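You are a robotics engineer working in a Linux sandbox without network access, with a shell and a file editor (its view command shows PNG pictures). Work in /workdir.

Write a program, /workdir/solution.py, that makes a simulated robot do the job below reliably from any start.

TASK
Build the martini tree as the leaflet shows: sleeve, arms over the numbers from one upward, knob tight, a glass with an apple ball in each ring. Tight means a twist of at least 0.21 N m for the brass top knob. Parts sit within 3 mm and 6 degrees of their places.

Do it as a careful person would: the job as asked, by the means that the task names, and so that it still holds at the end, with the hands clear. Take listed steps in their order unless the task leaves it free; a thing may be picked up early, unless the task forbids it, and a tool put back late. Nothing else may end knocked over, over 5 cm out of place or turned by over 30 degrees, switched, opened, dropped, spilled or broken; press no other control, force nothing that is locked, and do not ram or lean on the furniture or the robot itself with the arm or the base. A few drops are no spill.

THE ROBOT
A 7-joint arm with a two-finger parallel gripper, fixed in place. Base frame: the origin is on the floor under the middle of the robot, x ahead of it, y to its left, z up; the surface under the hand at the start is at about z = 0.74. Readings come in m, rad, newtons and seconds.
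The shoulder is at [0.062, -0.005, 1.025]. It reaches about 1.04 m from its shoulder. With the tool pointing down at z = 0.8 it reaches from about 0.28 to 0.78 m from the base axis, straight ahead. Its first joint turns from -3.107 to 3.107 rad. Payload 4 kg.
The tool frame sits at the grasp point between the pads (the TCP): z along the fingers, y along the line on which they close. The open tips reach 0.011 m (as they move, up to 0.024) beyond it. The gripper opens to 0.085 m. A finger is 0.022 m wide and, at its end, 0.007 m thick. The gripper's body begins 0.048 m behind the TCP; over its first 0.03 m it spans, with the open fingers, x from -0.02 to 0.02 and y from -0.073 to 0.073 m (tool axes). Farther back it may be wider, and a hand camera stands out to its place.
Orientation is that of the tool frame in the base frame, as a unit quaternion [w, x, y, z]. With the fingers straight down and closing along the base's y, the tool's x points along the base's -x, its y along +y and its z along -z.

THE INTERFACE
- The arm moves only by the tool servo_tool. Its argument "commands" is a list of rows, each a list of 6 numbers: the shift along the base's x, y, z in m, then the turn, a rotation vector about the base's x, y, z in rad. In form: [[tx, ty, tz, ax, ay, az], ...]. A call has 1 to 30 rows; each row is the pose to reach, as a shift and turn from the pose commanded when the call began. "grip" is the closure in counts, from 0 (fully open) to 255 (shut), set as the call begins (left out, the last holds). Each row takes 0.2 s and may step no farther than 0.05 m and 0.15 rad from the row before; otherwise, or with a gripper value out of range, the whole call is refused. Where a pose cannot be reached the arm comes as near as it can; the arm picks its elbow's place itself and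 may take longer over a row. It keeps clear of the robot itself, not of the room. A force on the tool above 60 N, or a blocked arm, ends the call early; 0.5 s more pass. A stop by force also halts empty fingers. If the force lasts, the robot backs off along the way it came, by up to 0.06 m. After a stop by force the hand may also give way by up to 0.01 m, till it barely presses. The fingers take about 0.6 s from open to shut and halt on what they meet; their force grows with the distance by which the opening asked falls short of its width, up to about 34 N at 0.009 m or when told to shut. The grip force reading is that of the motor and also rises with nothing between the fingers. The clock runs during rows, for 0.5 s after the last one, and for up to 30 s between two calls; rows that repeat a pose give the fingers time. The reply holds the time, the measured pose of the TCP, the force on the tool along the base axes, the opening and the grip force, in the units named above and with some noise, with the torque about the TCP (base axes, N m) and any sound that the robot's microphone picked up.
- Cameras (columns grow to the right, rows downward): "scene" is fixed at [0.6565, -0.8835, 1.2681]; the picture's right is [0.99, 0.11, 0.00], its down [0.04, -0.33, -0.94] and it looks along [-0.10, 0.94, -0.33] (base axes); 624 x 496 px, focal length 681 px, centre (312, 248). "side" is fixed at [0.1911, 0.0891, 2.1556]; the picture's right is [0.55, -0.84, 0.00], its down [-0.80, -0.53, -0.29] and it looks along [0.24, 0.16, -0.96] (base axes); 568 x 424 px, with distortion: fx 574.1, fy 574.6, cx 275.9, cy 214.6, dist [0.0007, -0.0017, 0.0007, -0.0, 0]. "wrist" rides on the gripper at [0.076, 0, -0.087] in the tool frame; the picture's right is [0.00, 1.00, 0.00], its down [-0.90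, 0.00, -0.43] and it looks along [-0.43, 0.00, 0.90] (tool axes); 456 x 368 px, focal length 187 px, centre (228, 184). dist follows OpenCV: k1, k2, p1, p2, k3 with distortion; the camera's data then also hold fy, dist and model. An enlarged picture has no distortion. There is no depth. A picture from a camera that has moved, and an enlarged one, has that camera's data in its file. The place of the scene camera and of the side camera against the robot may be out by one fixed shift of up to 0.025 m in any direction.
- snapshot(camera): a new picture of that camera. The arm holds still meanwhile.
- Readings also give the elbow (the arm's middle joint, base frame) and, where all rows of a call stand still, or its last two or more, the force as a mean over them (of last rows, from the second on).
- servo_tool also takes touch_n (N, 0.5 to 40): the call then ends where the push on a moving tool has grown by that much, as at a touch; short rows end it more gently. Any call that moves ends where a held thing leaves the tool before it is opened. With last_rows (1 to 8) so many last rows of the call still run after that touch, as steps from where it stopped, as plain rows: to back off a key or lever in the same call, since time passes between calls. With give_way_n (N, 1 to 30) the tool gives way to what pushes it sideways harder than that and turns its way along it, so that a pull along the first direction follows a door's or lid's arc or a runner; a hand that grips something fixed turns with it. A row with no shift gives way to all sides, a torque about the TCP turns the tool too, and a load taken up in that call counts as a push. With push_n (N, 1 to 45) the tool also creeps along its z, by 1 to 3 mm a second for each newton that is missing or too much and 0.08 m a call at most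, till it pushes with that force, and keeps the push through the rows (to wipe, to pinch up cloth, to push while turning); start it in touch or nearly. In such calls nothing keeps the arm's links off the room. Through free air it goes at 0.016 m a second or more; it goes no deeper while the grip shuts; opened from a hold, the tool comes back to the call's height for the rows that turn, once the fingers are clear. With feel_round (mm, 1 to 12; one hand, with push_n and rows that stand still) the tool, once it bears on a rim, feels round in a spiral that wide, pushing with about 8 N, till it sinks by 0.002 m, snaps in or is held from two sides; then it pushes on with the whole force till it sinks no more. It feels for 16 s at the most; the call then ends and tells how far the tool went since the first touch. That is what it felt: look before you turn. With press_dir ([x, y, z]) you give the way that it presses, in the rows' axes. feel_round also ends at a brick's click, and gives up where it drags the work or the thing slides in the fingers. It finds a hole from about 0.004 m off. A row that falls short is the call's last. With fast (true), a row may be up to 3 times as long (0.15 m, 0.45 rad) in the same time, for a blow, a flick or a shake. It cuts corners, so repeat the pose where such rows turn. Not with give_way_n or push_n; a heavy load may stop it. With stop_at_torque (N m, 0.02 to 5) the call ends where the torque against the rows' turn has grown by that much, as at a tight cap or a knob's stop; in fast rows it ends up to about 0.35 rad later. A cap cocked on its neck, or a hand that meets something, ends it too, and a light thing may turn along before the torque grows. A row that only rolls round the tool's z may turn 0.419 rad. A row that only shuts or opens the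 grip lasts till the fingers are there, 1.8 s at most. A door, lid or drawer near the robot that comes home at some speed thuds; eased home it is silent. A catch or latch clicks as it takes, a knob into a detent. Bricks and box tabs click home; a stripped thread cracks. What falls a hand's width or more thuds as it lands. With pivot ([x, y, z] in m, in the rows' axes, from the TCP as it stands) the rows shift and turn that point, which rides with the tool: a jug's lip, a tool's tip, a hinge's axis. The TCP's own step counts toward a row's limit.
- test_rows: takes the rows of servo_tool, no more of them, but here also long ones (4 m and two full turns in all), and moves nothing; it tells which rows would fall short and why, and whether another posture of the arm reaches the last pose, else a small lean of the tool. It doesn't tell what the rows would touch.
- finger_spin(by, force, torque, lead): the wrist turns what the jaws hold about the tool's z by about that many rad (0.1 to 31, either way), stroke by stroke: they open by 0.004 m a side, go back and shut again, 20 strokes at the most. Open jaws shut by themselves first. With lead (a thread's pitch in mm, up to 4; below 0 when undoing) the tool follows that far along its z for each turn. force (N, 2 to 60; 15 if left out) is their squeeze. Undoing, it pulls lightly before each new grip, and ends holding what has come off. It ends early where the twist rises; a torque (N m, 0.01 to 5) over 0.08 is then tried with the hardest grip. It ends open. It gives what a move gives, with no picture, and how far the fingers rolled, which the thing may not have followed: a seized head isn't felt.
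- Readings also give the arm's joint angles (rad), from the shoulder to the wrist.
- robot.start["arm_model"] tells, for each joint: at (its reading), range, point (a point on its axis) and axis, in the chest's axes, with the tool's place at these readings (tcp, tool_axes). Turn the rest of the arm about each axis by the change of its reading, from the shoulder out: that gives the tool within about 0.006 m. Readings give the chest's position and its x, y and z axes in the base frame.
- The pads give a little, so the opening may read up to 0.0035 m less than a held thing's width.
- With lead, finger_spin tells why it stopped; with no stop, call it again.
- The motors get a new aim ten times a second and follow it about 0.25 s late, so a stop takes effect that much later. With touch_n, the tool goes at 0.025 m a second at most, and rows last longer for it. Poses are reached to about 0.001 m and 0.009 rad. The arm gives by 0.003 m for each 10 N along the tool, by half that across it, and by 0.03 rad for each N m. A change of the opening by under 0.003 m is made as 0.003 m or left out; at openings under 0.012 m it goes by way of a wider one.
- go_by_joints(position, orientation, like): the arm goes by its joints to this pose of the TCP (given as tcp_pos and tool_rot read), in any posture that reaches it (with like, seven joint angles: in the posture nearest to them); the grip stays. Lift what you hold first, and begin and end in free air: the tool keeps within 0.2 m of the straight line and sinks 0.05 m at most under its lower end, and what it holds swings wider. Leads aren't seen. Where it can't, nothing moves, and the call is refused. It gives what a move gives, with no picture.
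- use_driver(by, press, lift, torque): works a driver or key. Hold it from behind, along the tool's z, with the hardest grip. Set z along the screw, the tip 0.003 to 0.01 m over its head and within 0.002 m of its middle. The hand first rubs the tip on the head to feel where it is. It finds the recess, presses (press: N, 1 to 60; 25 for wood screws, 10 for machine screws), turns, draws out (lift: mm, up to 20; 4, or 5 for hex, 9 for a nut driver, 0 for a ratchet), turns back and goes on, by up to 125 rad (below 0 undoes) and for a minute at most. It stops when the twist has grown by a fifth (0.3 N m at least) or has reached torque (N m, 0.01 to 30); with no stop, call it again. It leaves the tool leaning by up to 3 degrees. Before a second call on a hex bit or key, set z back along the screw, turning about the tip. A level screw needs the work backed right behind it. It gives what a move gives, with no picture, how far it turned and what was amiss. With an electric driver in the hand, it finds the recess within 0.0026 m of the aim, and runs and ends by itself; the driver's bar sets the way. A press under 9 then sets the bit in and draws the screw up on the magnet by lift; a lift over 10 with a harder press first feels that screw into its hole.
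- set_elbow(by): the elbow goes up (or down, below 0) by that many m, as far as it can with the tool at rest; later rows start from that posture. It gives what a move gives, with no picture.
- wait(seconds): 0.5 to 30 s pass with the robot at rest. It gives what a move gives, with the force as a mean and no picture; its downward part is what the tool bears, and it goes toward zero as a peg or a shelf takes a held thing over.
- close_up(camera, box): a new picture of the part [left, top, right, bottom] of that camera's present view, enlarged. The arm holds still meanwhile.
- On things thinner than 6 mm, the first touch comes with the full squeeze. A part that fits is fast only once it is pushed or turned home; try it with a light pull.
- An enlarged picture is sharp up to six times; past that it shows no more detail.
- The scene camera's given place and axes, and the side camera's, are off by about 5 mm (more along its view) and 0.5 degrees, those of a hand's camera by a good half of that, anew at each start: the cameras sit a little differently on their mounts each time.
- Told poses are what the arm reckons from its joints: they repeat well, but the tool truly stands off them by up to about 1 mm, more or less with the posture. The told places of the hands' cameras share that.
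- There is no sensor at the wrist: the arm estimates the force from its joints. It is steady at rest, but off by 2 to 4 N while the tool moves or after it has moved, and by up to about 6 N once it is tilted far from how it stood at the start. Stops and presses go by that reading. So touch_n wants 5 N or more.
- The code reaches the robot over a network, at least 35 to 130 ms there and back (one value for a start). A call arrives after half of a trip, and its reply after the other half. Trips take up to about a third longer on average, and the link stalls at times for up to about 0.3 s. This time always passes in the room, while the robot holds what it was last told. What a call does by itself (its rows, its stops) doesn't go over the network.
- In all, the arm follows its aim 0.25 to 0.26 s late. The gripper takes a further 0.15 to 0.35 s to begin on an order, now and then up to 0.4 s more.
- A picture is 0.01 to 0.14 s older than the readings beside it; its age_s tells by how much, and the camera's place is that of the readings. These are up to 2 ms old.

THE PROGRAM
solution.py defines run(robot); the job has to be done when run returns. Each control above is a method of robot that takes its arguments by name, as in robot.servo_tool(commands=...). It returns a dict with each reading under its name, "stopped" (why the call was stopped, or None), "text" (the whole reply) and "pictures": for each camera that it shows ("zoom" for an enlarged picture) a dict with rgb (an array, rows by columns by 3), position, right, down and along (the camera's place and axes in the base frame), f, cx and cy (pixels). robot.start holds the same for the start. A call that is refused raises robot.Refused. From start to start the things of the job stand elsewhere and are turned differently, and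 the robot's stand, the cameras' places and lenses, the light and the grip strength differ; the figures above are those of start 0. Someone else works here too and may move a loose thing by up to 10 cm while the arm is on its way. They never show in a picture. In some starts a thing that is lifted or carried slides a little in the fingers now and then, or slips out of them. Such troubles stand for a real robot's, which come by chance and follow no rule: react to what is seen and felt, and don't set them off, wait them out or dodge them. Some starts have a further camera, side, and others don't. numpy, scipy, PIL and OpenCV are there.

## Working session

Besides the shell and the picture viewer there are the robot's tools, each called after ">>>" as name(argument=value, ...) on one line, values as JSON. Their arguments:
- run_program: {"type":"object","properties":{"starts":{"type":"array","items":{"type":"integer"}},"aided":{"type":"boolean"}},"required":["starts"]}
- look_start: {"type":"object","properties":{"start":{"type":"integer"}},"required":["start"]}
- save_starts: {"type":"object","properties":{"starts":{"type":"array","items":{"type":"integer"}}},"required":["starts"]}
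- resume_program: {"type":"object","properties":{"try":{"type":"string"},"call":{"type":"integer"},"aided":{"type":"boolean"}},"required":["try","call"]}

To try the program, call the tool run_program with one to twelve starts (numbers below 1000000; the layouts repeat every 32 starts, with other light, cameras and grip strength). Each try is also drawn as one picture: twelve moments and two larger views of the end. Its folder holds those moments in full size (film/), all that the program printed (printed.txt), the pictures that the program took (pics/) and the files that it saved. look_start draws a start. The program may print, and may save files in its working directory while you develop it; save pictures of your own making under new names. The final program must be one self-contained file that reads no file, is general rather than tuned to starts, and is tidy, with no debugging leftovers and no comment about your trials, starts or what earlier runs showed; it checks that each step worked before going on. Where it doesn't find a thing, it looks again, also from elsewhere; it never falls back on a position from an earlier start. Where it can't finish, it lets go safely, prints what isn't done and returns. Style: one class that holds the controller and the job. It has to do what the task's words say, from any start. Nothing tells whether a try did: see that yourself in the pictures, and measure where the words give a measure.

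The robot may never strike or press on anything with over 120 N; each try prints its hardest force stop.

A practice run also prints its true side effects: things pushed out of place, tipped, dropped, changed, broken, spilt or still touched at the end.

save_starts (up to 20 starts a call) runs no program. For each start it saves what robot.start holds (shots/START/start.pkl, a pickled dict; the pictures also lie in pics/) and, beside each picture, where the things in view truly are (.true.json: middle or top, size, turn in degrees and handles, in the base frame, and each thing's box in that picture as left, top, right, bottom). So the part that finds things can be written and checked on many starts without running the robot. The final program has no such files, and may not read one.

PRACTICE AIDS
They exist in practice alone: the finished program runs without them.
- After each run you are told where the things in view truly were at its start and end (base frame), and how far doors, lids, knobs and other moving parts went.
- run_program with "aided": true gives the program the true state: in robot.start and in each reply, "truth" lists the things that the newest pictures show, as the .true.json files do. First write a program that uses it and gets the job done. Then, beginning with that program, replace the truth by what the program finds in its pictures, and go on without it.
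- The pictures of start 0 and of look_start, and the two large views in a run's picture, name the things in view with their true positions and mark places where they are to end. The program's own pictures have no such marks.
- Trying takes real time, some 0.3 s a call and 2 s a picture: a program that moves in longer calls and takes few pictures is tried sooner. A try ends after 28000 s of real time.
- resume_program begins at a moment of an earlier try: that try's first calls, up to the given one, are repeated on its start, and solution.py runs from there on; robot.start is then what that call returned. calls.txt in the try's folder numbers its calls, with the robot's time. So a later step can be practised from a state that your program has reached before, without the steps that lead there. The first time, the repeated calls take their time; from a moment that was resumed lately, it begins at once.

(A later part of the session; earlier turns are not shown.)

```bash
cd /workdir; cat dev/p1_head.py
```

```text
"""Builds the martini tree: sleeve, five arms, knob, five glasses and five apple balls.

Everything is found with the hand camera by fitting the parts' outlines to its pictures.  Grips and
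routes are planned against what was seen, and every step is looked at before the next one begins.
Lengths are in metres, poses are 4 x 4 matrices in the base frame.
"""
from contextlib import suppress
from functools import lru_cache, partial
from itertools import combinations, islice, product
from types import SimpleNamespace as Record

import cv2
import numpy as np
from numpy.linalg import inv, norm
from scipy.optimize import linear_sum_assignment
from scipy.spatial import ConvexHull, cKDTree
from scipy.spatial.transform import Rotation

DEG = np.pi / 180
UP = np.array([0.0, 0.0, 1.0])

# The room and the kit.  A part's origin is the middle of its underside (a ball's is its centre).
TABLE, BOARD = 0.740, 0.008
DISC, SHOULDER, ROD_TOP, ROD_FLAT, BORE_FLAT = 0.0145, 0.2205, 0.237, 0.0069, 0.00723
SLEEVE, HUB, HUB_RADIUS = 0.070, 0.028, 0.014
RING_AT, RING_INNER, RING_OUTER, RING_TOP, BAR = 0.085, 0.0205, 0.0245, 0.008, 0.0045
RIM, RIM_RADIUS, GLASS_WAIST, BALL, BALL_SEAT = 0.085, 0.028, 0.073, 0.011, 0.0635
PITCH_MM, TIGHT = 1.25, 0.21
KIT = {"arm": 5, "sleeve": 1, "glass": 5, "ball": 5, "knob": 1}
SURE = {"base": 0.5, "arm": 0.62, "sleeve": 0.55, "glass": 0.46, "ball": 0.5, "knob": 0.55}  # least score of a fit
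PROFILES = {  # (radius, height) of the turned shapes
    "base": [(0.0746, 0), (0.0745, DISC - 0.0005)],
    "sleeve": [(HUB_RADIUS, 0), (HUB_RADIUS, SLEEVE)],
    "arm": [(HUB_RADIUS, 0), (HUB_RADIUS, HUB)],
    "knob": [(0.012, 0), (0.012, 0.013), (0.015, 0.016), (0.015, 0.028), (0.007, 0.0335), (0, 0.035)],
    "glass": [(0.019, 0), (0.019, 0.002), (0.005, 0.005), (0.003, 0.009), (0.003, 0.045), (RIM_RADIUS, RIM)],
    "ball": [(BALL * np.cos(a), BALL * np.sin(a)) for a in np.linspace(-np.pi / 2, np.pi / 2, 9)],
}
DIGITS = (".###.. ####.. ..##.. ..##.. ..##.. ..##.. ..##.. ######", ".####. ##..## ....## ...##. ..##.. .##... ##.... ######",
          ".####. ##..## ....## ..###. ....## ....## ##..## .####.", "...##. ..###. ..###. .#.##. ##.##. ###### ...##. ...##.",
          "###### ##.... ##.... #####. ....## ....## ##..## .####.")
MIDDLE = {"base": (0, 0, DISC), "sleeve": (0, 0, SLEEVE / 2), "arm": (0.0475, 0, 0.008),
          "knob": (0, 0, 0.018), "glass": (0, 0, 0.05), "ball": (0, 0, 0)}
# Ways to lie on level ground: roll and pitch in degrees, and the number of headings.
USUAL = {"arm": [(0, 0, 72)], "sleeve": [(0, 0, 1), (0, 90, 36)], "glass": [(0, 0, 1), (0, 84, 60)], "ball": [(0, 0, 1)],
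         "knob": [(0, 0, 1), (0, 90, 20), (0, 77, 20), (0, 110, 20), (0, 138, 16)]}
UNUSUAL = {"arm": [(0, 11, 60), (0, -12, 60), (17, 0, 60), (-17, 0, 60), (180, -11, 60), (90, -7, 60), (-90, -7, 60)],
           "sleeve": [(0, 82, 36), (0, 12, 12)], "glass": [(0, 180, 1), (0, 77, 60), (0, 91, 60), (0, 12, 12)],
           "knob": [(0, 124, 18), (0, 160, 10), (0, 180, 1), (0, 20, 8)]}
PARKED = {"arm": [(0, 0, 18)], "sleeve": [(0, 0, 1), (0, 180, 1), (0, 90, 12)], "glass": [(0, 0, 1), (0, 84, 12)],
          "ball": [(0, 0, 1)], "knob": [(0, 0, 1), (0, 90, 12)]}


class Mishap(Exception):
    """A step did not go as planned; it is worth another try."""


class NoWay(Mishap):
    """The arm cannot get to a pose; another pose may do."""


# ---------------------------------------------------------------------------------------- geometry

def pose(origin=(0, 0, 0), axes=None):
    result = np.zeros(np.shape(origin)[:-1] + (4, 4)) + np.eye(4)
    result[..., :3, 3] = origin
    if axes is not None:
        result[..., :3, :3] = axes
    return result


def turn(axis, angle):
    """Pose or poses turned about the axis "x", "y" or "z"."""
    i, j = {"x": (1, 2), "y": (2, 0), "z": (0, 1)}[axis]
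    result = np.zeros(np.shape(angle) + (4, 4)) + np.eye(4)
    result[..., i, i] = result[..., j, j] = np.cos(angle)
    result[..., j, i] = np.sin(angle)
    result[..., i, j] = -np.sin(angle)
    return result


def shifted(start, shift=(0, 0, 0), twist=(0, 0, 0), about=None):
    """The pose after a shift and a turn about a point (its origin unless given), in base axes."""
    about = start[:3, 3] if about is None else about
    return pose(about + shift, cv2.Rodrigues(np.array(twist, float))[0]) @ pose(-about) @ start


def difference(start, end):
    """Shift and rotation vector that lead from one pose to the other."""
    return np.r_[end[:3, 3] - start[:3, 3], Rotation.from_matrix(end[:3, :3] @ start[:3, :3].T).as_rotvec()]


def carry(frame, points):
    return np.asarray(points) @ frame[:3, :3].T + frame[:3, 3]


def unit(vectors):
    return vectors / (norm(vectors, axis=-1, keepdims=True) + 1e-12)


def heading(angle):
    return np.stack([np.cos(angle), np.sin(angle), np.zeros_like(angle)], -1)


# ------------------------------------------------------------------------------------------ shapes

def circle(radius, height, x=0.0, gap=0.0):
    """Points and tangents, side by side, round a level circle."""
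    angles = np.linspace(gap, 2 * np.pi - gap, int(np.clip(radius * 3500, 16, 120)), endpoint=False)
    return np.c_[radius * heading(angles) + (x, 0, height), heading(angles + np.pi / 2)]


def line(start, end, step=0.0018):
    start, end = np.array(start, float), np.array(end, float)
    count = int(np.clip(norm(end - start) / step, 2, 40))
    share = (np.arange(count)[:, None] + 0.75) / (count + 0.5)
    return np.c_[start + share * (end - start), np.tile(unit(end - start), (count, 1))]


def corners(flat, height):
    """Corners of the pentagon that has a flat towards x."""
    return heading((36 + 72 * np.arange(5)) * DEG) * flat / np.cos(36 * DEG) + height * UP


def pentagon(flat, height):
    points = corners(flat, height)
    return np.vstack([line(points[i - 1], points[i], 0.0012) for i in range(5)])


def flanks(profile, eye):
    """The lines along which the eye grazes a turned shape."""
    lines = [np.zeros((0, 6))]
    for (r0, z0), (r1, z1) in zip(profile, profile[1:]):
        cosine = (r0 + (r1 - r0) / (z1 - z0) * (eye[2] - z0)) / (norm(eye[:2]) + 1e-9)
        if abs(cosine) < 0.95 and z1 - z0 > 0.0025:
            for side in (-1, 1):
                out = heading(np.arctan2(eye[1], eye[0]) + side * np.arccos(cosine))
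                lines.append(line(r0 * out + z0 * UP, r1 * out + z1 * UP))
    return np.vstack(lines)


def solid(kind, points, skin=0.0002):
    """Whether points in a part's frame lie in it, deeper than the skin."""
    x, y, z = np.moveaxis(points, -1, 0)
    radii, heights = np.transpose(PROFILES[kind])
    radius = np.hypot(x, y)
    across = radius * np.cos((np.arctan2(y, x) + 36 * DEG) % (72 * DEG) - 36 * DEG)
    inside = (radius < np.interp(z, heights, radii) - skin) & (z > heights[0] + skin) & (z < heights[-1] - skin)
    if kind in ("sleeve", "arm") and skin < 0.001:
        inside &= across > BORE_FLAT + skin / 4
    if kind == "arm":
        ring = np.hypot(x - RING_AT, y)
        flat = (abs(y) < BAR - skin) & (x > 0.012) & (x < RING_AT - RING_INNER - skin)
        flat |= (ring > RING_INNER + skin) & (ring < RING_OUTER - skin)
        inside |= flat & (z > skin) & (z < RING_TOP - skin)
    if kind == "base":
        inside |= (z > 0) & np.where(z < SHOULDER - skin, across < ROD_FLAT - skin,
                                     (radius < 0.004 - skin) & (z < ROD_TOP - 0.001))
    return inside


def outline(kind, eye):
    """Points and tangents on the edges of a part that an eye at this place in its frame sees."""
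    profile = PROFILES[kind]
    if kind == "ball":
        facing = Rotation.align_vectors(eye, UP)[0].as_matrix()
        rim = circle(BALL * np.sqrt(1 - (BALL / norm(eye)) ** 2), BALL ** 2 / norm(eye))
        return np.c_[rim[:, :3] @ facing.T, rim[:, 3:] @ facing.T]
    if kind == "glass":
        rims = [circle(RIM_RADIUS, RIM), circle(0.0264, RIM)[::2], circle(0.019, 0.001)[::2]]
        return np.vstack(rims + [flanks(profile[3:], eye)])
    edges = [flanks(profile, eye)] + [circle(*corner) for corner in profile[:4]]
    if kind in ("sleeve", "arm"):
        edges += [pentagon(BORE_FLAT, height) for _, height in profile]
    if kind == "knob":
        edges.append(circle(0.0043, 0))
    if kind == "arm":
        for height in (0, RING_TOP):
            edges += [circle(radius, height, RING_AT, 0.3)[::2] for radius in (RING_INNER, RING_OUTER)]
            edges += [line((0.015, y, height), (0.06, y, height)) for y in (-BAR, BAR)]
    if kind == "base":
        edges += [pentagon(ROD_FLAT, SHOULDER), circle(0.003, ROD_TOP)]
        edges += [line(top - 0.06 * UP, top, 0.003) for top in corners(ROD_FLAT, SHOULDER)]
        for angle in 72 * DEG * np.arange(5):
            marks = carry(turn("z", angle), [(x, y, DISC) for y in (-0.00095, 0.00095) for x in (0.0193, 0.0407)])
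            edges += [line(*marks[:2]), line(*marks[2:])]
    edges = np.vstack(edges)
    steps = np.r_[np.linspace(0.0006, 0.03, 24), np.linspace(0.036, 0.24 if kind == "base" else 0.08, 16)]
    rays = edges[:, None, :3] + steps[:, None] * unit(eye - edges[:, :3])[:, None]
    return edges[~solid(kind, rays).any(1)]


@lru_cache(maxsize=None)
def sketch(kind, x, y, z):
    """A fixed number of outline points for an eye in the rounded direction x, y, z."""
    edges = outline(kind, 0.45 * unit(np.array([x, y, z + 0.01])) + MIDDLE[kind])
    return edges[np.linspace(0, len(edges) - 1, 64).astype(int)]


@lru_cache(maxsize=None)
def cloud(kind):
    """Points on the surface of a part, for the planning of moves."""
    profile = np.array(PROFILES[kind])
    if kind == "base":
        profile = np.r_[profile, [(0.0085, DISC), (0.0085, SHOULDER), (0.004, SHOULDER), (0.004, ROD_TOP)]]
    if kind in ("sleeve", "arm"):
        profile = np.r_[profile, [(0.008, profile[-1, 1])]]
    length = np.r_[0, np.cumsum(norm(np.diff(profile, axis=0), axis=1))]
    along = np.union1d(length, np.arange(0, length[-1], 0.004))
    rings = zip(*(np.interp(along, length, column) for column in profile.T))
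    points = [circle(radius, height)[::1 if radius > 0.04 else 2, :3] for radius, height in rings]
    if kind == "arm":
        for height in (0, RING_TOP):
            points.append(circle(RING_OUTER, height, RING_AT)[::2, :3])
            points += [line((0.012, y, height), (0.062, y, height), 0.003)[:, :3] for y in (-BAR, BAR)]
    return np.vstack(points)


def middle(thing):
    return carry(thing.pose, MIDDLE[thing.kind])


def surface(thing):
    return carry(thing.pose, cloud(thing.kind))


@lru_cache(maxsize=8)
def search_tree(poses, kinds, fixtures):
    """A search tree over the surfaces of parts and further points; poses and points come as bytes."""
    parts = [carry(frame, cloud(kind)) for frame, kind in zip(np.frombuffer(poses).reshape(-1, 4, 4), kinds)]
    return cKDTree(np.vstack(parts + [np.frombuffer(fixtures).reshape(-1, 3), SHOULDER_AT]), balanced_tree=False)


def overlap(first, second):
    """Whether two things, as they were seen, reach too far into each other to be both there."""
    return norm(middle(first) - middle(second)) < 0.15 and any(
        solid(one.kind, carry(inv(one.pose), np.vstack([surface(other), middle(other)])), 0.003).any()
        for one, other in ((first, second), (second, first)))


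# -------------------------------------------------------------------------------- the hand and arm

OPEN = 0.085
POINT_DOWN = turn("y", np.pi)
SHOULDER_AT, LINKS = np.array([0.06, 0.0, 1.025]), (0.4208, 0.3144, 0.3095)
JOINT_LIMITS = np.array([3.054, 2.199, 3.054, 2.53, 3.054, 2.042, 3.054])
SWIVELS = np.array([0, -15, 15, -30, 30, -50, 50] * 2) * DEG


def fingertip(opening):
    """How far the fingers reach beyond the TCP."""
    return np.sqrt(0.0571 ** 2 - (opening / 2 - 0.0055) ** 2) - 0.0326


def hand_blocks(opening):
    """The hand as rows of x0, x1, y0, y1, z0, z1 and corner radius, in the tool frame with y mirrored."""
    y, tip = opening / 2, fingertip(opening)
    return np.array([
        (-0.011, 0.011, y, y + 0.008, tip - 0.038, tip, 0),                    # pad
        (-0.009, 0.009, y, y + 0.014, tip - 0.040, tip - 0.012, 0),            # back of the finger
        (-0.0195, 0.0195, y + 0.001, y + 0.016, tip - 0.058, tip - 0.040, 0),  # inner knuckle
        (-0.015, 0.015, y + 0.012, y + 0.033, tip - 0.060, tip - 0.038, 0),    # outer knuckle
        (-0.02, 0.02, -0.01, min(y + 0.047, 0.075), -0.100, -0.048, 0),        # palm and links
        (-0.0375, 0.0375, -0.0375, 0.0375, -0.250, -0.088, 0.0375),            # housing
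        (-0.048, 0.048, -0.048, 0.048, -0.360, -0.250, 0.048),                 # wrist
        (-0.053, -0.029, -0.016, 0.016, -0.123, -0.085, 0),                    # connector box
        (0.060, 0.096, -0.016, 0.016, -0.122, -0.089, 0),                      # camera
        (0.030, 0.070, -0.010, 0.010, -0.140, -0.108, 0),                      # its bracket
        (0.030, 0.075, -0.047, 0.047, -0.170, -0.142, 0),                      # the arm's sensor head
    ])


def hand_corners(opening):
    """The corners of the hand's blocks, with a fourth column of ones."""
    return np.array([(x, side * block[3], z, 1) for block in hand_blocks(opening)
                     for x, z, side in product(block[0:2], block[4:6], (-1, 1))])


def pad_edges(opening):
    """The edges of the two pads that the hand camera sees against the background."""
    tip, edges = fingertip(opening), []
    for side in (-1, 1):
        y = side * (opening / 2 + 0.00012)
        edges += [line((-0.011, y, tip - 0.034), (-0.011, y, tip - 0.008), 0.0007),
                  line((-0.005, y, tip), (0.005, y, tip), 0.0005),
                  line((0.0087, y + side * 0.002, tip), (0.0087, y + side * 0.005, tip), 0.0003)]
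    return np.vstack(edges)


def hand_distance(points, opening):
    """Distance to the hand of points given in the tool frame."""
    blocks = hand_blocks(opening)
    low, high, rounding = blocks[:, 0:6:2], blocks[:, 1:6:2], blocks[:, 6]
    mirrored = np.c_[points[:, 0], abs(points[:, 1]), points[:, 2]][:, None]
    x, y, z = np.moveaxis(np.maximum(low - mirrored, mirrored - high), -1, 0)
    across = np.hypot(np.maximum(x + rounding, 0), np.maximum(y + rounding, 0)) - rounding
    return np.hypot(np.maximum(across, 0), np.maximum(z, 0)).min(1)


def behind_hand(eye, points, opening, margin):
    """Whether the fingers or the palm hide these points from the eye; all in the tool frame."""
    blocks = hand_blocks(opening)[:5]
    low, high = blocks[:, 0:6:2] - margin, blocks[:, 1:6:2] + margin
    hidden, rays = np.zeros(len(points), bool), points - eye
    near = rays[:, 0] * (0.03 - eye[2]) < rays[:, 2] * (0.015 + margin - eye[0])
    for mirror in ((1, 1, 1), (1, -1, 1)):
        first, second = ((side - eye * mirror) / (rays[near, None] * mirror + 1e-9) for side in (low, high))
        enters, leaves = np.minimum(first, second).max(2), np.maximum(first, second).min(2)
        hidden[near] |= ((enters < leaves) & (enters < 1) & (leaves > 0)).any(1)
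    return hidden


def forward(joints):
    """Elbow, wrist centre and tool pose for joint angles."""
    q = np.moveaxis(np.asarray(joints), -1, 0)
    elbow = pose(SHOULDER_AT) @ turn("z", q[0]) @ turn("y", q[1]) @ pose(LINKS[0] * UP)
    wrist = elbow @ turn("z", -q[2]) @ turn("y", q[3]) @ pose(LINKS[1] * UP)
    tool = wrist @ turn("z", -q[4]) @ turn("y", q[5]) @ turn("z", np.pi - q[6]) @ pose(LINKS[2] * UP)
    return elbow[..., :3, 3], wrist[..., :3, 3], tool


def inverse(tools):
    """Joint angles for tool poses: one set for each swivel of the elbow and each flip of the wrist."""
    tools = np.asarray(tools)[..., None, :, :]
    upper, lower, hand = LINKS
    wrist = tools[..., :3, 3] - hand * tools[..., :3, 2] - SHOULDER_AT
    span, out = np.clip(norm(wrist, axis=-1, keepdims=True), 0.15, upper + lower - 1e-5), unit(wrist)
    up = unit(UP - out * out[..., 2:])
    along = (span ** 2 + upper ** 2 - lower ** 2) / (2 * span)
    bulge = np.cos(SWIVELS)[:, None] * up + np.sin(SWIVELS)[:, None] * np.cross(out, up)
    elbow = along * out + np.sqrt(upper ** 2 - along ** 2) * bulge
    q1, q2 = np.arctan2(elbow[..., 1], elbow[..., 0]), np.arccos(np.clip(elbow[..., 2] / upper, -1, 1))
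    axes = turn("z", q1) @ turn("y", q2)
    forearm = np.einsum("...ji,...j->...i", axes[..., :3, :3], unit(span * out - elbow))
    q3, q4 = -np.arctan2(forearm[..., 1], forearm[..., 0]), np.arccos(np.clip(forearm[..., 2], -1, 1))
    rest = np.swapaxes(axes @ turn("z", -q3) @ turn("y", q4), -1, -2) @ tools @ turn("z", np.pi)
    flip = np.repeat([1, -1], len(SWIVELS) // 2)
    q5 = -np.arctan2(flip * rest[..., 1, 2], flip * rest[..., 0, 2])
    q7 = -np.arctan2(flip * rest[..., 2, 1], -flip * rest[..., 2, 0])
    return np.stack([q1, q2, q3, q4, q5, flip * np.arccos(np.clip(rest[..., 2, 2], -1, 1)), q7], -1)


def mast_distance(joints):
    """How far the middle line of the arm keeps from the robot's own mast and the head on it."""
    elbow, wrist, tool = forward(joints)
    points = np.concatenate([np.linspace(SHOULDER_AT, elbow, 4), np.linspace(elbow, wrist, 4)[1:],
                             np.linspace(wrist, tool[..., :3, 3], 4)[1:]])
    mast = norm(points[..., :2] - (-0.06, 0.18), axis=-1) - 0.03
    head = norm(np.maximum(abs(points - (-0.04, 0.18, 1.515)) - (0.11, 0.10, 0.045), 0), axis=-1)
    return np.minimum(mast, head).min(0)


def postures(paths, current):
    """For each path of tool poses: the best joint angles along it and their cost (inf: out of reach)."""
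    q = inverse(paths)
    room = JOINT_LIMITS - abs(q)
    room[..., 1] = np.minimum(room[..., 1], q[..., 1] + 0.05)
    room[..., 2] = 2.0 - abs(q[..., 2])
    room[..., 3] = np.minimum(room[..., 3], q[..., 3] - 0.1)
    room[..., 5] = np.minimum(room[..., 5], abs(q[..., 5]) - 0.1)
    room = room.min(1)
    cost = 0.6 * abs(SWIVELS) + 3 * np.maximum(0.45 - room, 0).sum(-1) + 0.06 * abs(q[:, 0] - current).sum(-1)
    cost += 0.4 * (q[:, 0, :, 5] < 0) + 0.3 * abs(q[:, 0, :, 2])
    from_mast = mast_distance(q).min(1)
    cost += 30 * np.maximum(0.11 - from_mast, 0)
    cost[(room.min(-1) < 0.12) | (from_mast < 0.065) | (abs(np.diff(q, axis=1)) > 1.2).any((1, 3))] = np.inf
    best, index = cost.argmin(1), np.arange(len(q))
    return q[index, :, best], cost[index, best]


# ---------------------------------------------------------------------------------------- pictures

MARGIN = 100  # blank pixels round the edge planes


def project(view, points):
    """Column and row of points in a view."""
    local = (points - view.camera[:3, 3]) @ view.camera[:3, :3]
    return view.focal * local[..., :2] / np.maximum(local[..., 2:], 1e-3) + view.centre


def in_sight(view, points, border=3, margin=0.001):
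    """Whether points are in the picture and not behind the hand."""
    pixels = project(view, points)
    seen = ((pixels > border) & (pixels < np.array(view.image.shape[1::-1]) - 1 - border)).all(1)
    local = inv(view.tool)
    seen[seen] = ~behind_hand(carry(local, view.camera[:3, 3]), carry(local, points[seen]), view.opening, margin)
    return seen


def sample(image, pixels):
    """Interpolated values of an image at an array of columns and rows."""
    flat = pixels.reshape(len(pixels), -1, 2).astype(np.float32)
    values = cv2.remap(image, flat[..., 0], flat[..., 1], cv2.INTER_LINEAR, borderMode=cv2.BORDER_REPLICATE)
    return values.reshape(pixels.shape[:-1] + image.shape[2:])
```

```bash
cd /workdir; cat dev/p2_see.py
```

```text
def edge_field(image):
    """The colour gradient with its angle doubled, so that it has no sign, and the level of its noise."""
    smooth = cv2.GaussianBlur(image, (0, 0), 0.7)
    dx, dy = (cv2.Sobel(smooth, cv2.CV_32F, *order, scale=0.125) for order in ((1, 0), (0, 1)))
    field = np.dstack([(dx * dx - dy * dy).sum(2), 2 * (dx * dy).sum(2)])
    strength = np.sqrt(norm(field, axis=2, keepdims=True)) + 1e-6
    return field / strength, 1.0 + 3 * float(np.percentile(strength[::3, ::3], 30))


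def edge_planes(view):
    """At half size, for each of eight directions: how much more of an edge is near than for the others."""
    strength = norm(view.edges, axis=2) + 1e-6
    clear = strength ** 2 / (strength ** 2 + view.noise ** 2)
    planes = []
    for angle in np.arange(8) * np.pi / 4:
        aligned = np.maximum(view.edges @ np.float32([np.cos(angle), np.sin(angle)]) / strength, 0) ** 2
        near = cv2.dilate(cv2.blur(clear * aligned, (3, 3)), np.ones((3, 3)))
        planes.append(cv2.GaussianBlur(near, (0, 0), 1.0)[::2, ::2])
    planes = 100 * (planes - np.mean(planes, 0))
    return np.pad(planes.astype(np.int8), ((0, 0), (MARGIN, MARGIN), (MARGIN, MARGIN)))


def normals_of(view, edges):
    """Pixels and normals in a view of points with tangents."""
    pixels = project(view, edges[..., :3])
    return pixels, unit(project(view, edges[..., :3] + 1e-4 * edges[..., 3:]) - pixels)[..., ::-1] * (-1, 1)


def nearest_edges(view, pixels, normals, reach):
    """The offset along each normal to the most likely edge within reach, and how clear that edge is."""
    step = max(0.5, reach / 12)
    offsets = step * np.arange(-np.ceil(reach / step) - 1, np.ceil(reach / step) + 2)
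    along = np.array([-1.2, 0, 1.2])[:, None] * (normals[:, None, ::-1] * (-1, 1))
    grid = pixels[:, None, None] + offsets[:, None, None] * normals[:, None, None] + along[:, None]
    doubled = np.c_[normals[:, 0] ** 2 - normals[:, 1] ** 2, 2 * normals[:, 0] * normals[:, 1]]
    field = sample(view.edges, grid).mean(2)
    slope = np.maximum(np.einsum("ijk,ik->ij", field, doubled), 0) ** 3 / ((field ** 2).sum(2) + 1e-6)
    before, here, after = slope[:, :-2], slope[:, 1:-1], slope[:, 2:]
    weight = np.sqrt(here) * (here >= before) * (here > after) * np.exp(-(offsets[1:-1] / reach) ** 2)
    best = np.arange(len(pixels)), weight.argmax(1)
    between = 0.5 * (before - after)[best] / np.minimum((before - 2 * here + after)[best], -1e-6)
    strength = here[best] * (weight[best] > 0)
    return offsets[1:-1][best[1]] + step * between.clip(-1, 1), strength ** 2 / (strength ** 2 + view.noise ** 2)


def placed(frame, edges):
    return np.concatenate([carry(frame, edges[..., :3]), edges[..., 3:] @ frame[:3, :3].T], -1)


def visible_outline(view, kind, frame, others=()):
    """The edges of a part that a view shows, in the part's frame."""
    eye = view.camera[:3, 3]
    if not in_sight(view, carry(frame, cloud(kind)[::12])).any():
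        return np.zeros((0, 6))
    edges = outline(kind, carry(inv(frame), eye))
    edges = edges[in_sight(view, carry(frame, edges[:, :3]))]
    for other in others:
        if other.kind != "glass":
            ends = carry(inv(other.pose) @ frame, edges[:, :3])
            rays = unit(carry(inv(other.pose), eye) - ends)
            size, towards = norm(cloud(other.kind) - MIDDLE[other.kind], axis=1).max(), MIDDLE[other.kind] - ends
            near = norm(np.cross(towards, rays), axis=1) < size
            steps = ((towards * rays).sum(1)[near, None] + np.arange(-size, size, 0.003)).clip(0.002)
            near[near] = solid(other.kind, ends[near, None] + steps[..., None] * rays[near, None], -0.0003).any(1)
            edges = edges[~near]
    return edges


def adjust(sights, spread, reaches):
    """The unknowns, each within its spread, that lay outlines on the edges in pictures, and how well they do.

    A sight is a view, outline points, a function of the unknowns that gives the pose of the outline, and
    the play: how far the arm's own error may have moved that one view.  The score is the share of the
    outlines that shows as an edge, less what chance would give.
    """
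    sights = [sight for sight in sights if len(sight[1]) > 3]
    count = len(spread)
    spread = np.r_[spread, np.repeat([sight[3] + 1e-7 for sight in sights], 2)]
    unknowns = np.zeros(len(spread))

    def drawn(number):
        view, edges, frame_of, _ = sights[number]
        edges = placed(frame_of(unknowns[:count]), edges)
        pixels, normals = normals_of(view, edges)
        per_metre = view.focal / norm(edges[:, :3].mean(0) - view.camera[:3, 3])
        return pixels, pixels + per_metre * unknowns[count + 2 * number:][:2], normals, per_metre

    for reach in reaches if sights else ():
        rows, offsets, weights, scales = [], [], [], []
        for number, (view, edges, frame_of, _) in enumerate(sights):
            plain, pixels, normals, per_metre = drawn(number)
            offset, clear = nearest_edges(view, pixels, normals, max(1.5, reach * per_metre))
            moved = [project(view, carry(frame_of(near), edges[:, :3])) for near in unknowns[:count] + 1e-5 * np.eye(count)]
            rows.append(np.c_[((moved - plain) * normals).sum(2).T / 1e-5,
                              np.kron(np.eye(len(sights))[number], per_metre * normals)])
            offsets.append(offset)
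            weights.append(clear)
            scales.append(np.full(len(edges), max(0.45, reach * per_metre / 4)))
        rows, offsets, weights, scales = map(np.concatenate, (rows, offsets, weights, scales))
        step = np.zeros(len(spread))
        for widen in (3, 2, 1, 1):
            robust = 0.15 * weights / (scales ** 2 + ((offsets - rows @ step) / widen) ** 2)
            step = np.linalg.solve(rows.T @ (robust[:, None] * rows) + np.diag(spread ** -2.0),
                                   rows.T @ (robust * offsets) - unknowns * spread ** -2.0)
        unknowns += step
    shown = [np.zeros(10)]
    for number, sight in enumerate(sights):
        _, pixels, normals, per_metre = drawn(number)
        along, across = (nearest_edges(sight[0], pixels, way, max(1.5, 0.0005 * per_metre))[1]
                         for way in (normals, normals[:, ::-1] * (-1, 1)))
        shown.append(along - across)
    return unknowns[:count], np.concatenate(shown).mean()


def fit(kind, frame, views, spread, reaches=(0.004, 0.003, 0.002, 0.001), others=()):
    """The pose of a part, near the given one, whose outline suits the views best, and its score."""
    def frame_of(start, unknowns):
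        return shifted(start, unknowns[:3], unknowns[3:], carry(start, MIDDLE[kind]))

    play = 0.0004 * any(norm(view.tool - views[0].tool) > 0.05 for view in views)
    for stage in (reaches, (min(reaches) + 2 * play, min(reaches), 0.0005)):
        sights = [(view, visible_outline(view, kind, frame, others), partial(frame_of, frame), play) for view in views]
        unknowns, score = adjust(sights, np.array(spread), stage)
        frame = frame_of(frame, unknowns)
    return frame, score


def resting_poses(kind, ways):
    """The poses of a part that lies on level ground in one of these ways, with its middle over the origin."""
    poses = []
    for roll, pitch, count in ways[kind]:
        lying = turn("y", pitch * DEG) @ turn("x", roll * DEG) @ pose(-np.array(MIDDLE[kind]))
        lying[2, 3] -= carry(lying, cloud(kind))[:, 2].min()
        poses.extend(turn("z", 2 * np.pi * np.arange(count) / count) @ lying)
    return np.array(poses)


def scan(kind, rests, spots, views):
    """For each spot on the ground, the resting pose in which the part suits the views best, and how well."""
    scores, counts = np.zeros((len(spots), len(rests))), np.full(len(spots), 0.3)
    size = 0.042 if kind in ("glass", "sleeve") else 0.07  # within a patch all spots share one perspective
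    _, patches = np.unique(np.c_[np.floor(spots[:, :2] / size), spots[:, 2]], axis=0, return_inverse=True)
    lift = np.median(rests[:, 2] @ np.r_[MIDDLE[kind], 1]) * UP
    for view in views:
        seen = in_sight(view, spots + lift, border=15, margin=0.004)
        planes = view.planes = edge_planes(view) if view.planes is None else view.planes
        strides = np.array([1, planes.shape[2], planes[0].size])
        for patch in np.unique(patches[seen]):
            members = np.flatnonzero(seen & (patches == patch))
            centre = spots[members].mean(0)
            looks = np.rint(4 * unit(view.camera[:3, 3] - centre - lift) @ rests[:, :3, :3]).astype(int)
            edges = np.array([sketch(kind, *look) for look in looks.tolist()])
            edges = (edges.reshape(len(rests), -1, 3) @ np.swapaxes(rests[:, :3, :3], 1, 2)).reshape(edges.shape)
            edges[..., :3] += rests[:, None, :3, 3] + centre
            pixels, normals = normals_of(view, edges)
            offsets = np.rint((pixels - project(view, centre + lift)) / 2).clip(1 - MARGIN, MARGIN - 1)
            directions = np.rint(np.arctan2(normals[..., 1], normals[..., 0]) * 8 / np.pi) % 8
            steps = (np.dstack([offsets, directions]) @ strides).astype(np.int32)
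            starts = ((np.rint(project(view, spots[members] + lift) / 2) + MARGIN) @ strides[:2]).astype(np.int32)
            scores[members] += planes.take(steps.T[:, :, None] + starts).sum(0, dtype=np.int16).T / (100 * len(steps.T))
            counts[members] += 1
    return scores.argmax(1), scores.max(1) / counts


def grid(centre, half, step, height=TABLE):
    """Rows and columns of points in a level square."""
    across = np.arange(-half, half, step)
    return np.dstack(np.broadcast_arrays(centre[0] + across[None], centre[1] + across[:, None], height))


def colours(views, points):
    """The median colour of points over the views that show them; nan where none does."""
    flat = points.reshape(-1, 3)
    layers = np.full((len(views),) + flat.shape, np.nan, np.float32)
    for layer, view in zip(layers, views):
        seen = in_sight(view, flat, margin=0.003)
        layer[seen] = sample(view.image, project(view, points)).reshape(-1, 3)[seen]
    return np.ma.median(np.ma.masked_invalid(layers), 0).filled(np.nan).reshape(points.shape)


def dark_disc(view):
    """The pose of the base, but for fifths of a turn, from a disc darker than all around it."""
    points = grid(view.camera[:3, 3], 0.7, 0.004, TABLE + DISC)
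    light = np.log(colours([view], points).mean(2) + 10)
    contrasts = []
    for x, y, _ in heading(np.arange(24) * 15 * DEG):
        inner, outer = (np.roll(light, (-round(y * cells), -round(x * cells)), (0, 1)) for cells in (17, 22))
        contrasts.append(np.nan_to_num(outer - inner, nan=-0.3).clip(-0.3, 0.5))
    contrast = cv2.GaussianBlur(np.mean(contrasts, 0), (0, 0), 1) * (norm(points[..., :2], axis=2) > 0.25)
    if contrast.max() < 0.33:
        raise Mishap("saw no dark disc")
    centre = points.reshape(-1, 3)[contrast.argmax()]
    angles = np.arange(180) * 2 * DEG
    marks = colours([view], centre + np.linspace(0.025, 0.06, 12)[:, None, None] * heading(angles)).mean(2)
    return pose(centre - DISC * UP) @ turn("z", np.angle(np.nansum(marks * np.exp(5j * angles))) / 5)


def calibrate(base, views):
    """The pose of the base and the error of the camera's told place that suit the views best, and the score."""
    def seen_from(view, unknowns):
        camera = view.told @ shifted(error, unknowns[6:9], unknowns[9:])
        return view.camera @ inv(camera) @ shifted(base, unknowns[:3], unknowns[3:6])

    error = np.eye(4)
    spread = np.array([0.01, 0.01, 0.0006, 0.0003, 0.0003, 0.1] + [0.004] * 3 + [0.006] * 3)
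    for reaches in ((0.012, 0.008, 0.006, 0.004, 0.003, 0.002), (0.003, 0.002, 0.001, 0.0005)):
        sights = [(view, visible_outline(view, "base", base), partial(seen_from, view), 0.0005) for view in views]
        found, score = adjust(sights, spread, reaches)
        base, error = shifted(base, found[:3], found[3:6]), shifted(error, found[6:9], found[9:])
        for view in views:
            view.camera = view.told @ error
    return base, error, score


def finger_offset(views):
    """Where the views show the fingers, as a shift from the told tool frame."""
    fits = []
    for start in 0.0015 * np.array(list(product((-1, 0, 1), (-1, 0, 1), (0,)))):
        sights = [(view, pad_edges(view.opening), lambda shift, view=view: view.tool @ pose(start + shift), 0) for view in views]
        shift, score = adjust(sights, np.full(3, 0.002), (0.002, 0.0015, 0.001, 0.001, 0.0005, 0.0005))
        fits.append((score, start + shift))
    return max(fits, key=lambda found: found[0])[1]


def read_numbers(base, views):
    """The angles in the base's frame at which the numbers one to five stand, and how sure that is."""
    def standard(patch):
        patch = cv2.GaussianBlur(np.nan_to_num(patch, nan=np.nanmedian(patch)), (0, 0), 1.5)
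        return unit((patch - patch.mean()).ravel())

    digits = [standard(np.pad(cv2.resize(np.float32([[mark == "#" for mark in row] for row in digit.split()]), (30, 44)),
                              ((4, 4), (7, 7)))) for digit in DIGITS]
    square = np.dstack(np.broadcast_arrays(-np.arange(-25.5, 26)[:, None], -np.arange(-21.5, 22), 0)) * 0.0005
    angles, readings = 72 * DEG * np.arange(5), []
    for upward in 36 * DEG * np.arange(10):
        squares = np.vstack([carry(base @ pose(0.056 * heading(angle) + DISC * UP) @ turn("z", upward), square)
                             for angle in angles])
        patches = [standard(patch) for patch in np.split(colours(views, squares).mean(2), 5)]
        likeness = np.array(digits) @ np.array(patches).T
        numbers, places = linear_sum_assignment(likeness, maximize=True)
        readings.append((likeness[numbers, places].mean(), angles[places]))
    return max(readings, key=lambda reading: reading[0])[::-1]


def chroma(colour, grey):
    """How much redder than green and how much yellower than blue a colour is, compared with a grey."""
    red, green, blue = np.moveaxis(np.log((colour + 4) / (grey + 4)), -1, 0)
    return red - green, green - blue


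def table_grey(views, base):
    """The colour of the table round the base."""
    around = colours(views, carry(base, np.linspace(0.08, 0.095, 4)[:, None, None] * heading(np.arange(90) * 4 * DEG)))
    return np.nanmedian(around.reshape(-1, 3), axis=0)


def find_boards(views, base):
    """The two wooden boards next to the base."""
    points = grid(base[:3, 3], 0.6, 0.003, TABLE + BOARD)
    redder, yellower = chroma(colours(views, points), table_grey(views, base))
    wood = cv2.morphologyEx(((redder > -0.05) & (yellower > 0.22)).astype(np.uint8), cv2.MORPH_CLOSE, np.ones((3, 3)))
    cv2.drawContours(wood, cv2.findContours(wood, cv2.RETR_EXTERNAL, cv2.CHAIN_APPROX_SIMPLE)[0], -1, 1, cv2.FILLED)
    wood = cv2.morphologyEx(wood, cv2.MORPH_OPEN, cv2.getStructuringElement(cv2.MORPH_ELLIPSE, (27, 27)))
    boards = []
    for contour in cv2.findContours(wood, cv2.RETR_EXTERNAL, cv2.CHAIN_APPROX_NONE)[0]:
        border = points[contour[:, 0, 1], contour[:, 0, 0]]
        centre, size, angle = cv2.minAreaRect(border[:, :2].astype(np.float32))
        if 0.1 < min(size) < 0.3 and 0.2 < max(size) < 0.5:
            frame = pose([*centre, TABLE]) @ turn("z", angle * DEG)
            border = carry(inv(frame), border)[:, :2]
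            nearest = np.c_[size / np.float64(-2) - border, border - size / np.float64(2)].argmax(1)
            low, high = np.reshape([np.median(border[nearest == side, side % 2]) for side in range(4)], (2, 2))
            boards.append(Record(pose=frame @ pose([*(low + high) / 2, 0]), half=(high - low) / 2 + 0.002))
    return sorted(boards, key=lambda board: norm(board.pose[:3, 3] - base[:3, 3]))[:2]


def find_table(views, base, boards):
    """The outline of as much of the table as the views show."""
    points = grid(base[:3, 3], 0.9, 0.008)
    plain = abs(sum(chroma(colours(views, points), table_grey(views, base)))) < 0.08
    plain |= norm(points - base[:3, 3], axis=2) < 0.12
    for board in boards:
        plain |= (abs(carry(inv(board.pose), points)[..., :2]) < board.half + 0.03).all(2)
    _, parts = cv2.connectedComponents(cv2.morphologyEx(plain.astype(np.uint8), cv2.MORPH_OPEN, np.ones((5, 5))))
    return cv2.convexHull(points[parts == parts[len(parts) // 2, len(parts) // 2], :2].astype(np.float32))[:, 0]


def within(border, points, margin=0.0):
    """Whether points lie over the convex hull of a border, farther inside than the margin."""
    sides = ConvexHull(border[:, :2]).equations
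    return (points[:, :2] @ sides[:, :2].T + sides[:, 2]).max(1) < -margin


def fence(table):
    """Points that wall in the space over the table and between it and the robot."""
    posts = np.vstack([table, 0.3 * heading(np.arange(12) * 30 * DEG)[:, :2]])
    posts = posts[ConvexHull(posts).vertices]
    posts = np.vstack([np.linspace(a, b, int(norm(a - b) / 0.025) + 2) for a, b in zip(posts, np.roll(posts, 1, 0))])
    posts = posts[norm(posts, axis=1) > 0.33]
    return np.vstack([np.c_[posts, np.full(len(posts), height)] for height in np.arange(TABLE, 1.6, 0.03)])


def busy(views, points):
    """Whether most of the views that show a point, and two at least, show some edge near it."""
    edged, shown = np.zeros((2, len(points)))
    for view in views:
        density = cv2.blur((norm(view.edges, axis=2) > 2 * view.noise).astype(np.float32), (41, 41))
        seen = in_sight(view, points, margin=0.003)
        columns, rows = project(view, points[seen]).astype(int).T
        edged[seen] += density[rows, columns] > 0.02
        shown += seen
    return (shown > 1) & (edged > 0.6 * shown)


def bare_table(views, base, table, grey):
    """Points on the table, each with its distance from the nearest place that is not bare."""
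    points = grid(base[:3, 3], 0.7, 0.01)
    flat = points.reshape(-1, 3)
    bare = (abs(chroma(colours(views, points), grey)[0]) < 0.05).ravel() & ~busy(views, flat) & within(table, flat)
    room = 0.01 * cv2.distanceTransform(bare.reshape(points.shape[:2]).astype(np.uint8), cv2.DIST_L2, 5) + 0.01
    return np.c_[flat, room.ravel()][bare]


def has_its_colour(thing, views, grey):
    """Tells a knob and a ball from other round things of their size."""
    colour = np.nanmedian(colours(views, middle(thing) + 0.4 * cloud("ball")), axis=0)
    redder, yellower = chroma(colour, grey)
    return {"knob": redder > 0 and yellower > 0.38, "ball": redder < 0.085}.get(thing.kind, True)


def search(kind, count, views, spots, known, grey, ways):
    """Up to so many parts of a kind that the views show at the spots, apart from the known things."""
    rests = resting_poses(kind, ways)
    best, scores = scan(kind, rests, spots, views)
    candidates, found = [], []
    for _ in range(2 * count + 10):
        index = scores.argmax()
        thing = Record(kind=kind, pose=pose(spots[index]) @ rests[best[index]])
        if scores[index] < 0.15:
            break
        scores[norm(spots - spots[index], axis=1) < 0.012] = 0
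        if not any(overlap(thing, other) for other in known):
            for reaches in ((0.005, 0.004, 0.003, 0.002), (0.002, 0.001)):
                thing.pose, thing.score = fit(kind, thing.pose, views, [0.003] * 3 + [0.15] * 3, reaches, known)
            if thing.score > SURE[kind] and has_its_colour(thing, views, grey):
                candidates.append(thing)
    for thing in sorted(candidates, key=lambda thing: -thing.score):
        if len(found) < count and not any(overlap(thing, other) for other in known + found):
            found.append(thing)
    return found


def matched_points(views):
    """Points in space where features of two views match and their rays meet."""
    sift, matcher, features, found = cv2.SIFT_create(2500), cv2.BFMatcher(), [], [np.zeros((0, 3))]
    for view in views:
        keys, looks = sift.detectAndCompute(view.image.mean(2).clip(0, 255).astype(np.uint8), None)
        if len(keys) > 2:
            rays = np.c_[(np.array([key.pt for key in keys]) - view.centre) / view.focal, np.ones(len(keys))]
            features.append((view.camera[:3, 3], unit(rays @ view.camera[:3, :3].T), looks))
    for (eye, rays, looks), (other_eye, other_rays, other_looks) in combinations(features, 2):
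        pairs = [(best.queryIdx, best.trainIdx) for best, second in matcher.knnMatch(looks, other_looks, k=2)
                 if best.distance < 0.8 * second.distance]
        if pairs:
            first, second = rays[[pair[0] for pair in pairs]], other_rays[[pair[1] for pair in pairs]]
            across = np.cross(first, second)
            depth = (np.cross(other_eye - eye, second) * across).sum(1) / ((across ** 2).sum(1) + 1e-9)
            good = (abs(unit(across) @ (other_eye - eye)) < 0.002) & (norm(across, axis=1) > 0.15) & (depth > 0.1)
            found.append(eye + depth[good, None] * first[good])
    return np.vstack(found)


def find_leaflets(views, random):
    """Points that cover the leaning leaflets and close off the room behind them."""
    points = matched_points(views)
    points = points[(points[:, 2] > TABLE + 0.02) & (points[:, 2] < TABLE + 0.4)]
    covers = []
    while len(points) > 25:
        picks = points[random.integers(len(points), size=(1500, 3))]
        normals = unit(np.cross(picks[:, 1] - picks[:, 0], picks[:, 2] - picks[:, 0]))
        near = abs(normals @ points.T - (normals * picks[:, 0]).sum(1)[:, None]) < 0.003
        near &= (norm(points - picks.mean(1)[:, None], axis=2) < 0.35) & (abs(abs(normals[:, 2:]) - 0.5) < 0.35)
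        sheet = points[near[near.sum(1).argmax()]]
        points = points[~near[near.sum(1).argmax()]]
        sheet = sheet[cKDTree(sheet).query(sheet, 6)[0][:, -1] < 0.04]
        if len(sheet) < 25:
            break
        centre = sheet.mean(0)
        _, spreads, axes = np.linalg.svd(sheet - centre, full_matrices=False)
        if spreads[1] < 0.025 * np.sqrt(len(sheet)):
            continue
        sideways = unit(np.cross(axes[2], UP))
        upward = np.cross(sideways, axes[2])
        left, right = np.sort((sheet - centre) @ sideways)[[0, -1]]
        top = max(((sheet - centre) @ upward).max() + 0.03, (TABLE + 0.28 - centre[2]) / upward[2])
        lengths = np.arange((TABLE - centre[2]) / upward[2], top, 0.008)
        face = centre + np.arange(left - 0.028, right + 0.032, 0.008)[:, None, None] * sideways + lengths[:, None] * upward
        rim = np.vstack([face[0], face[-1], face[:, -1]])[::2]
        covers.append(np.vstack([*face, *np.linspace(rim, rim * (1, 1, 0) + TABLE * UP, 14)]))
    return covers
```

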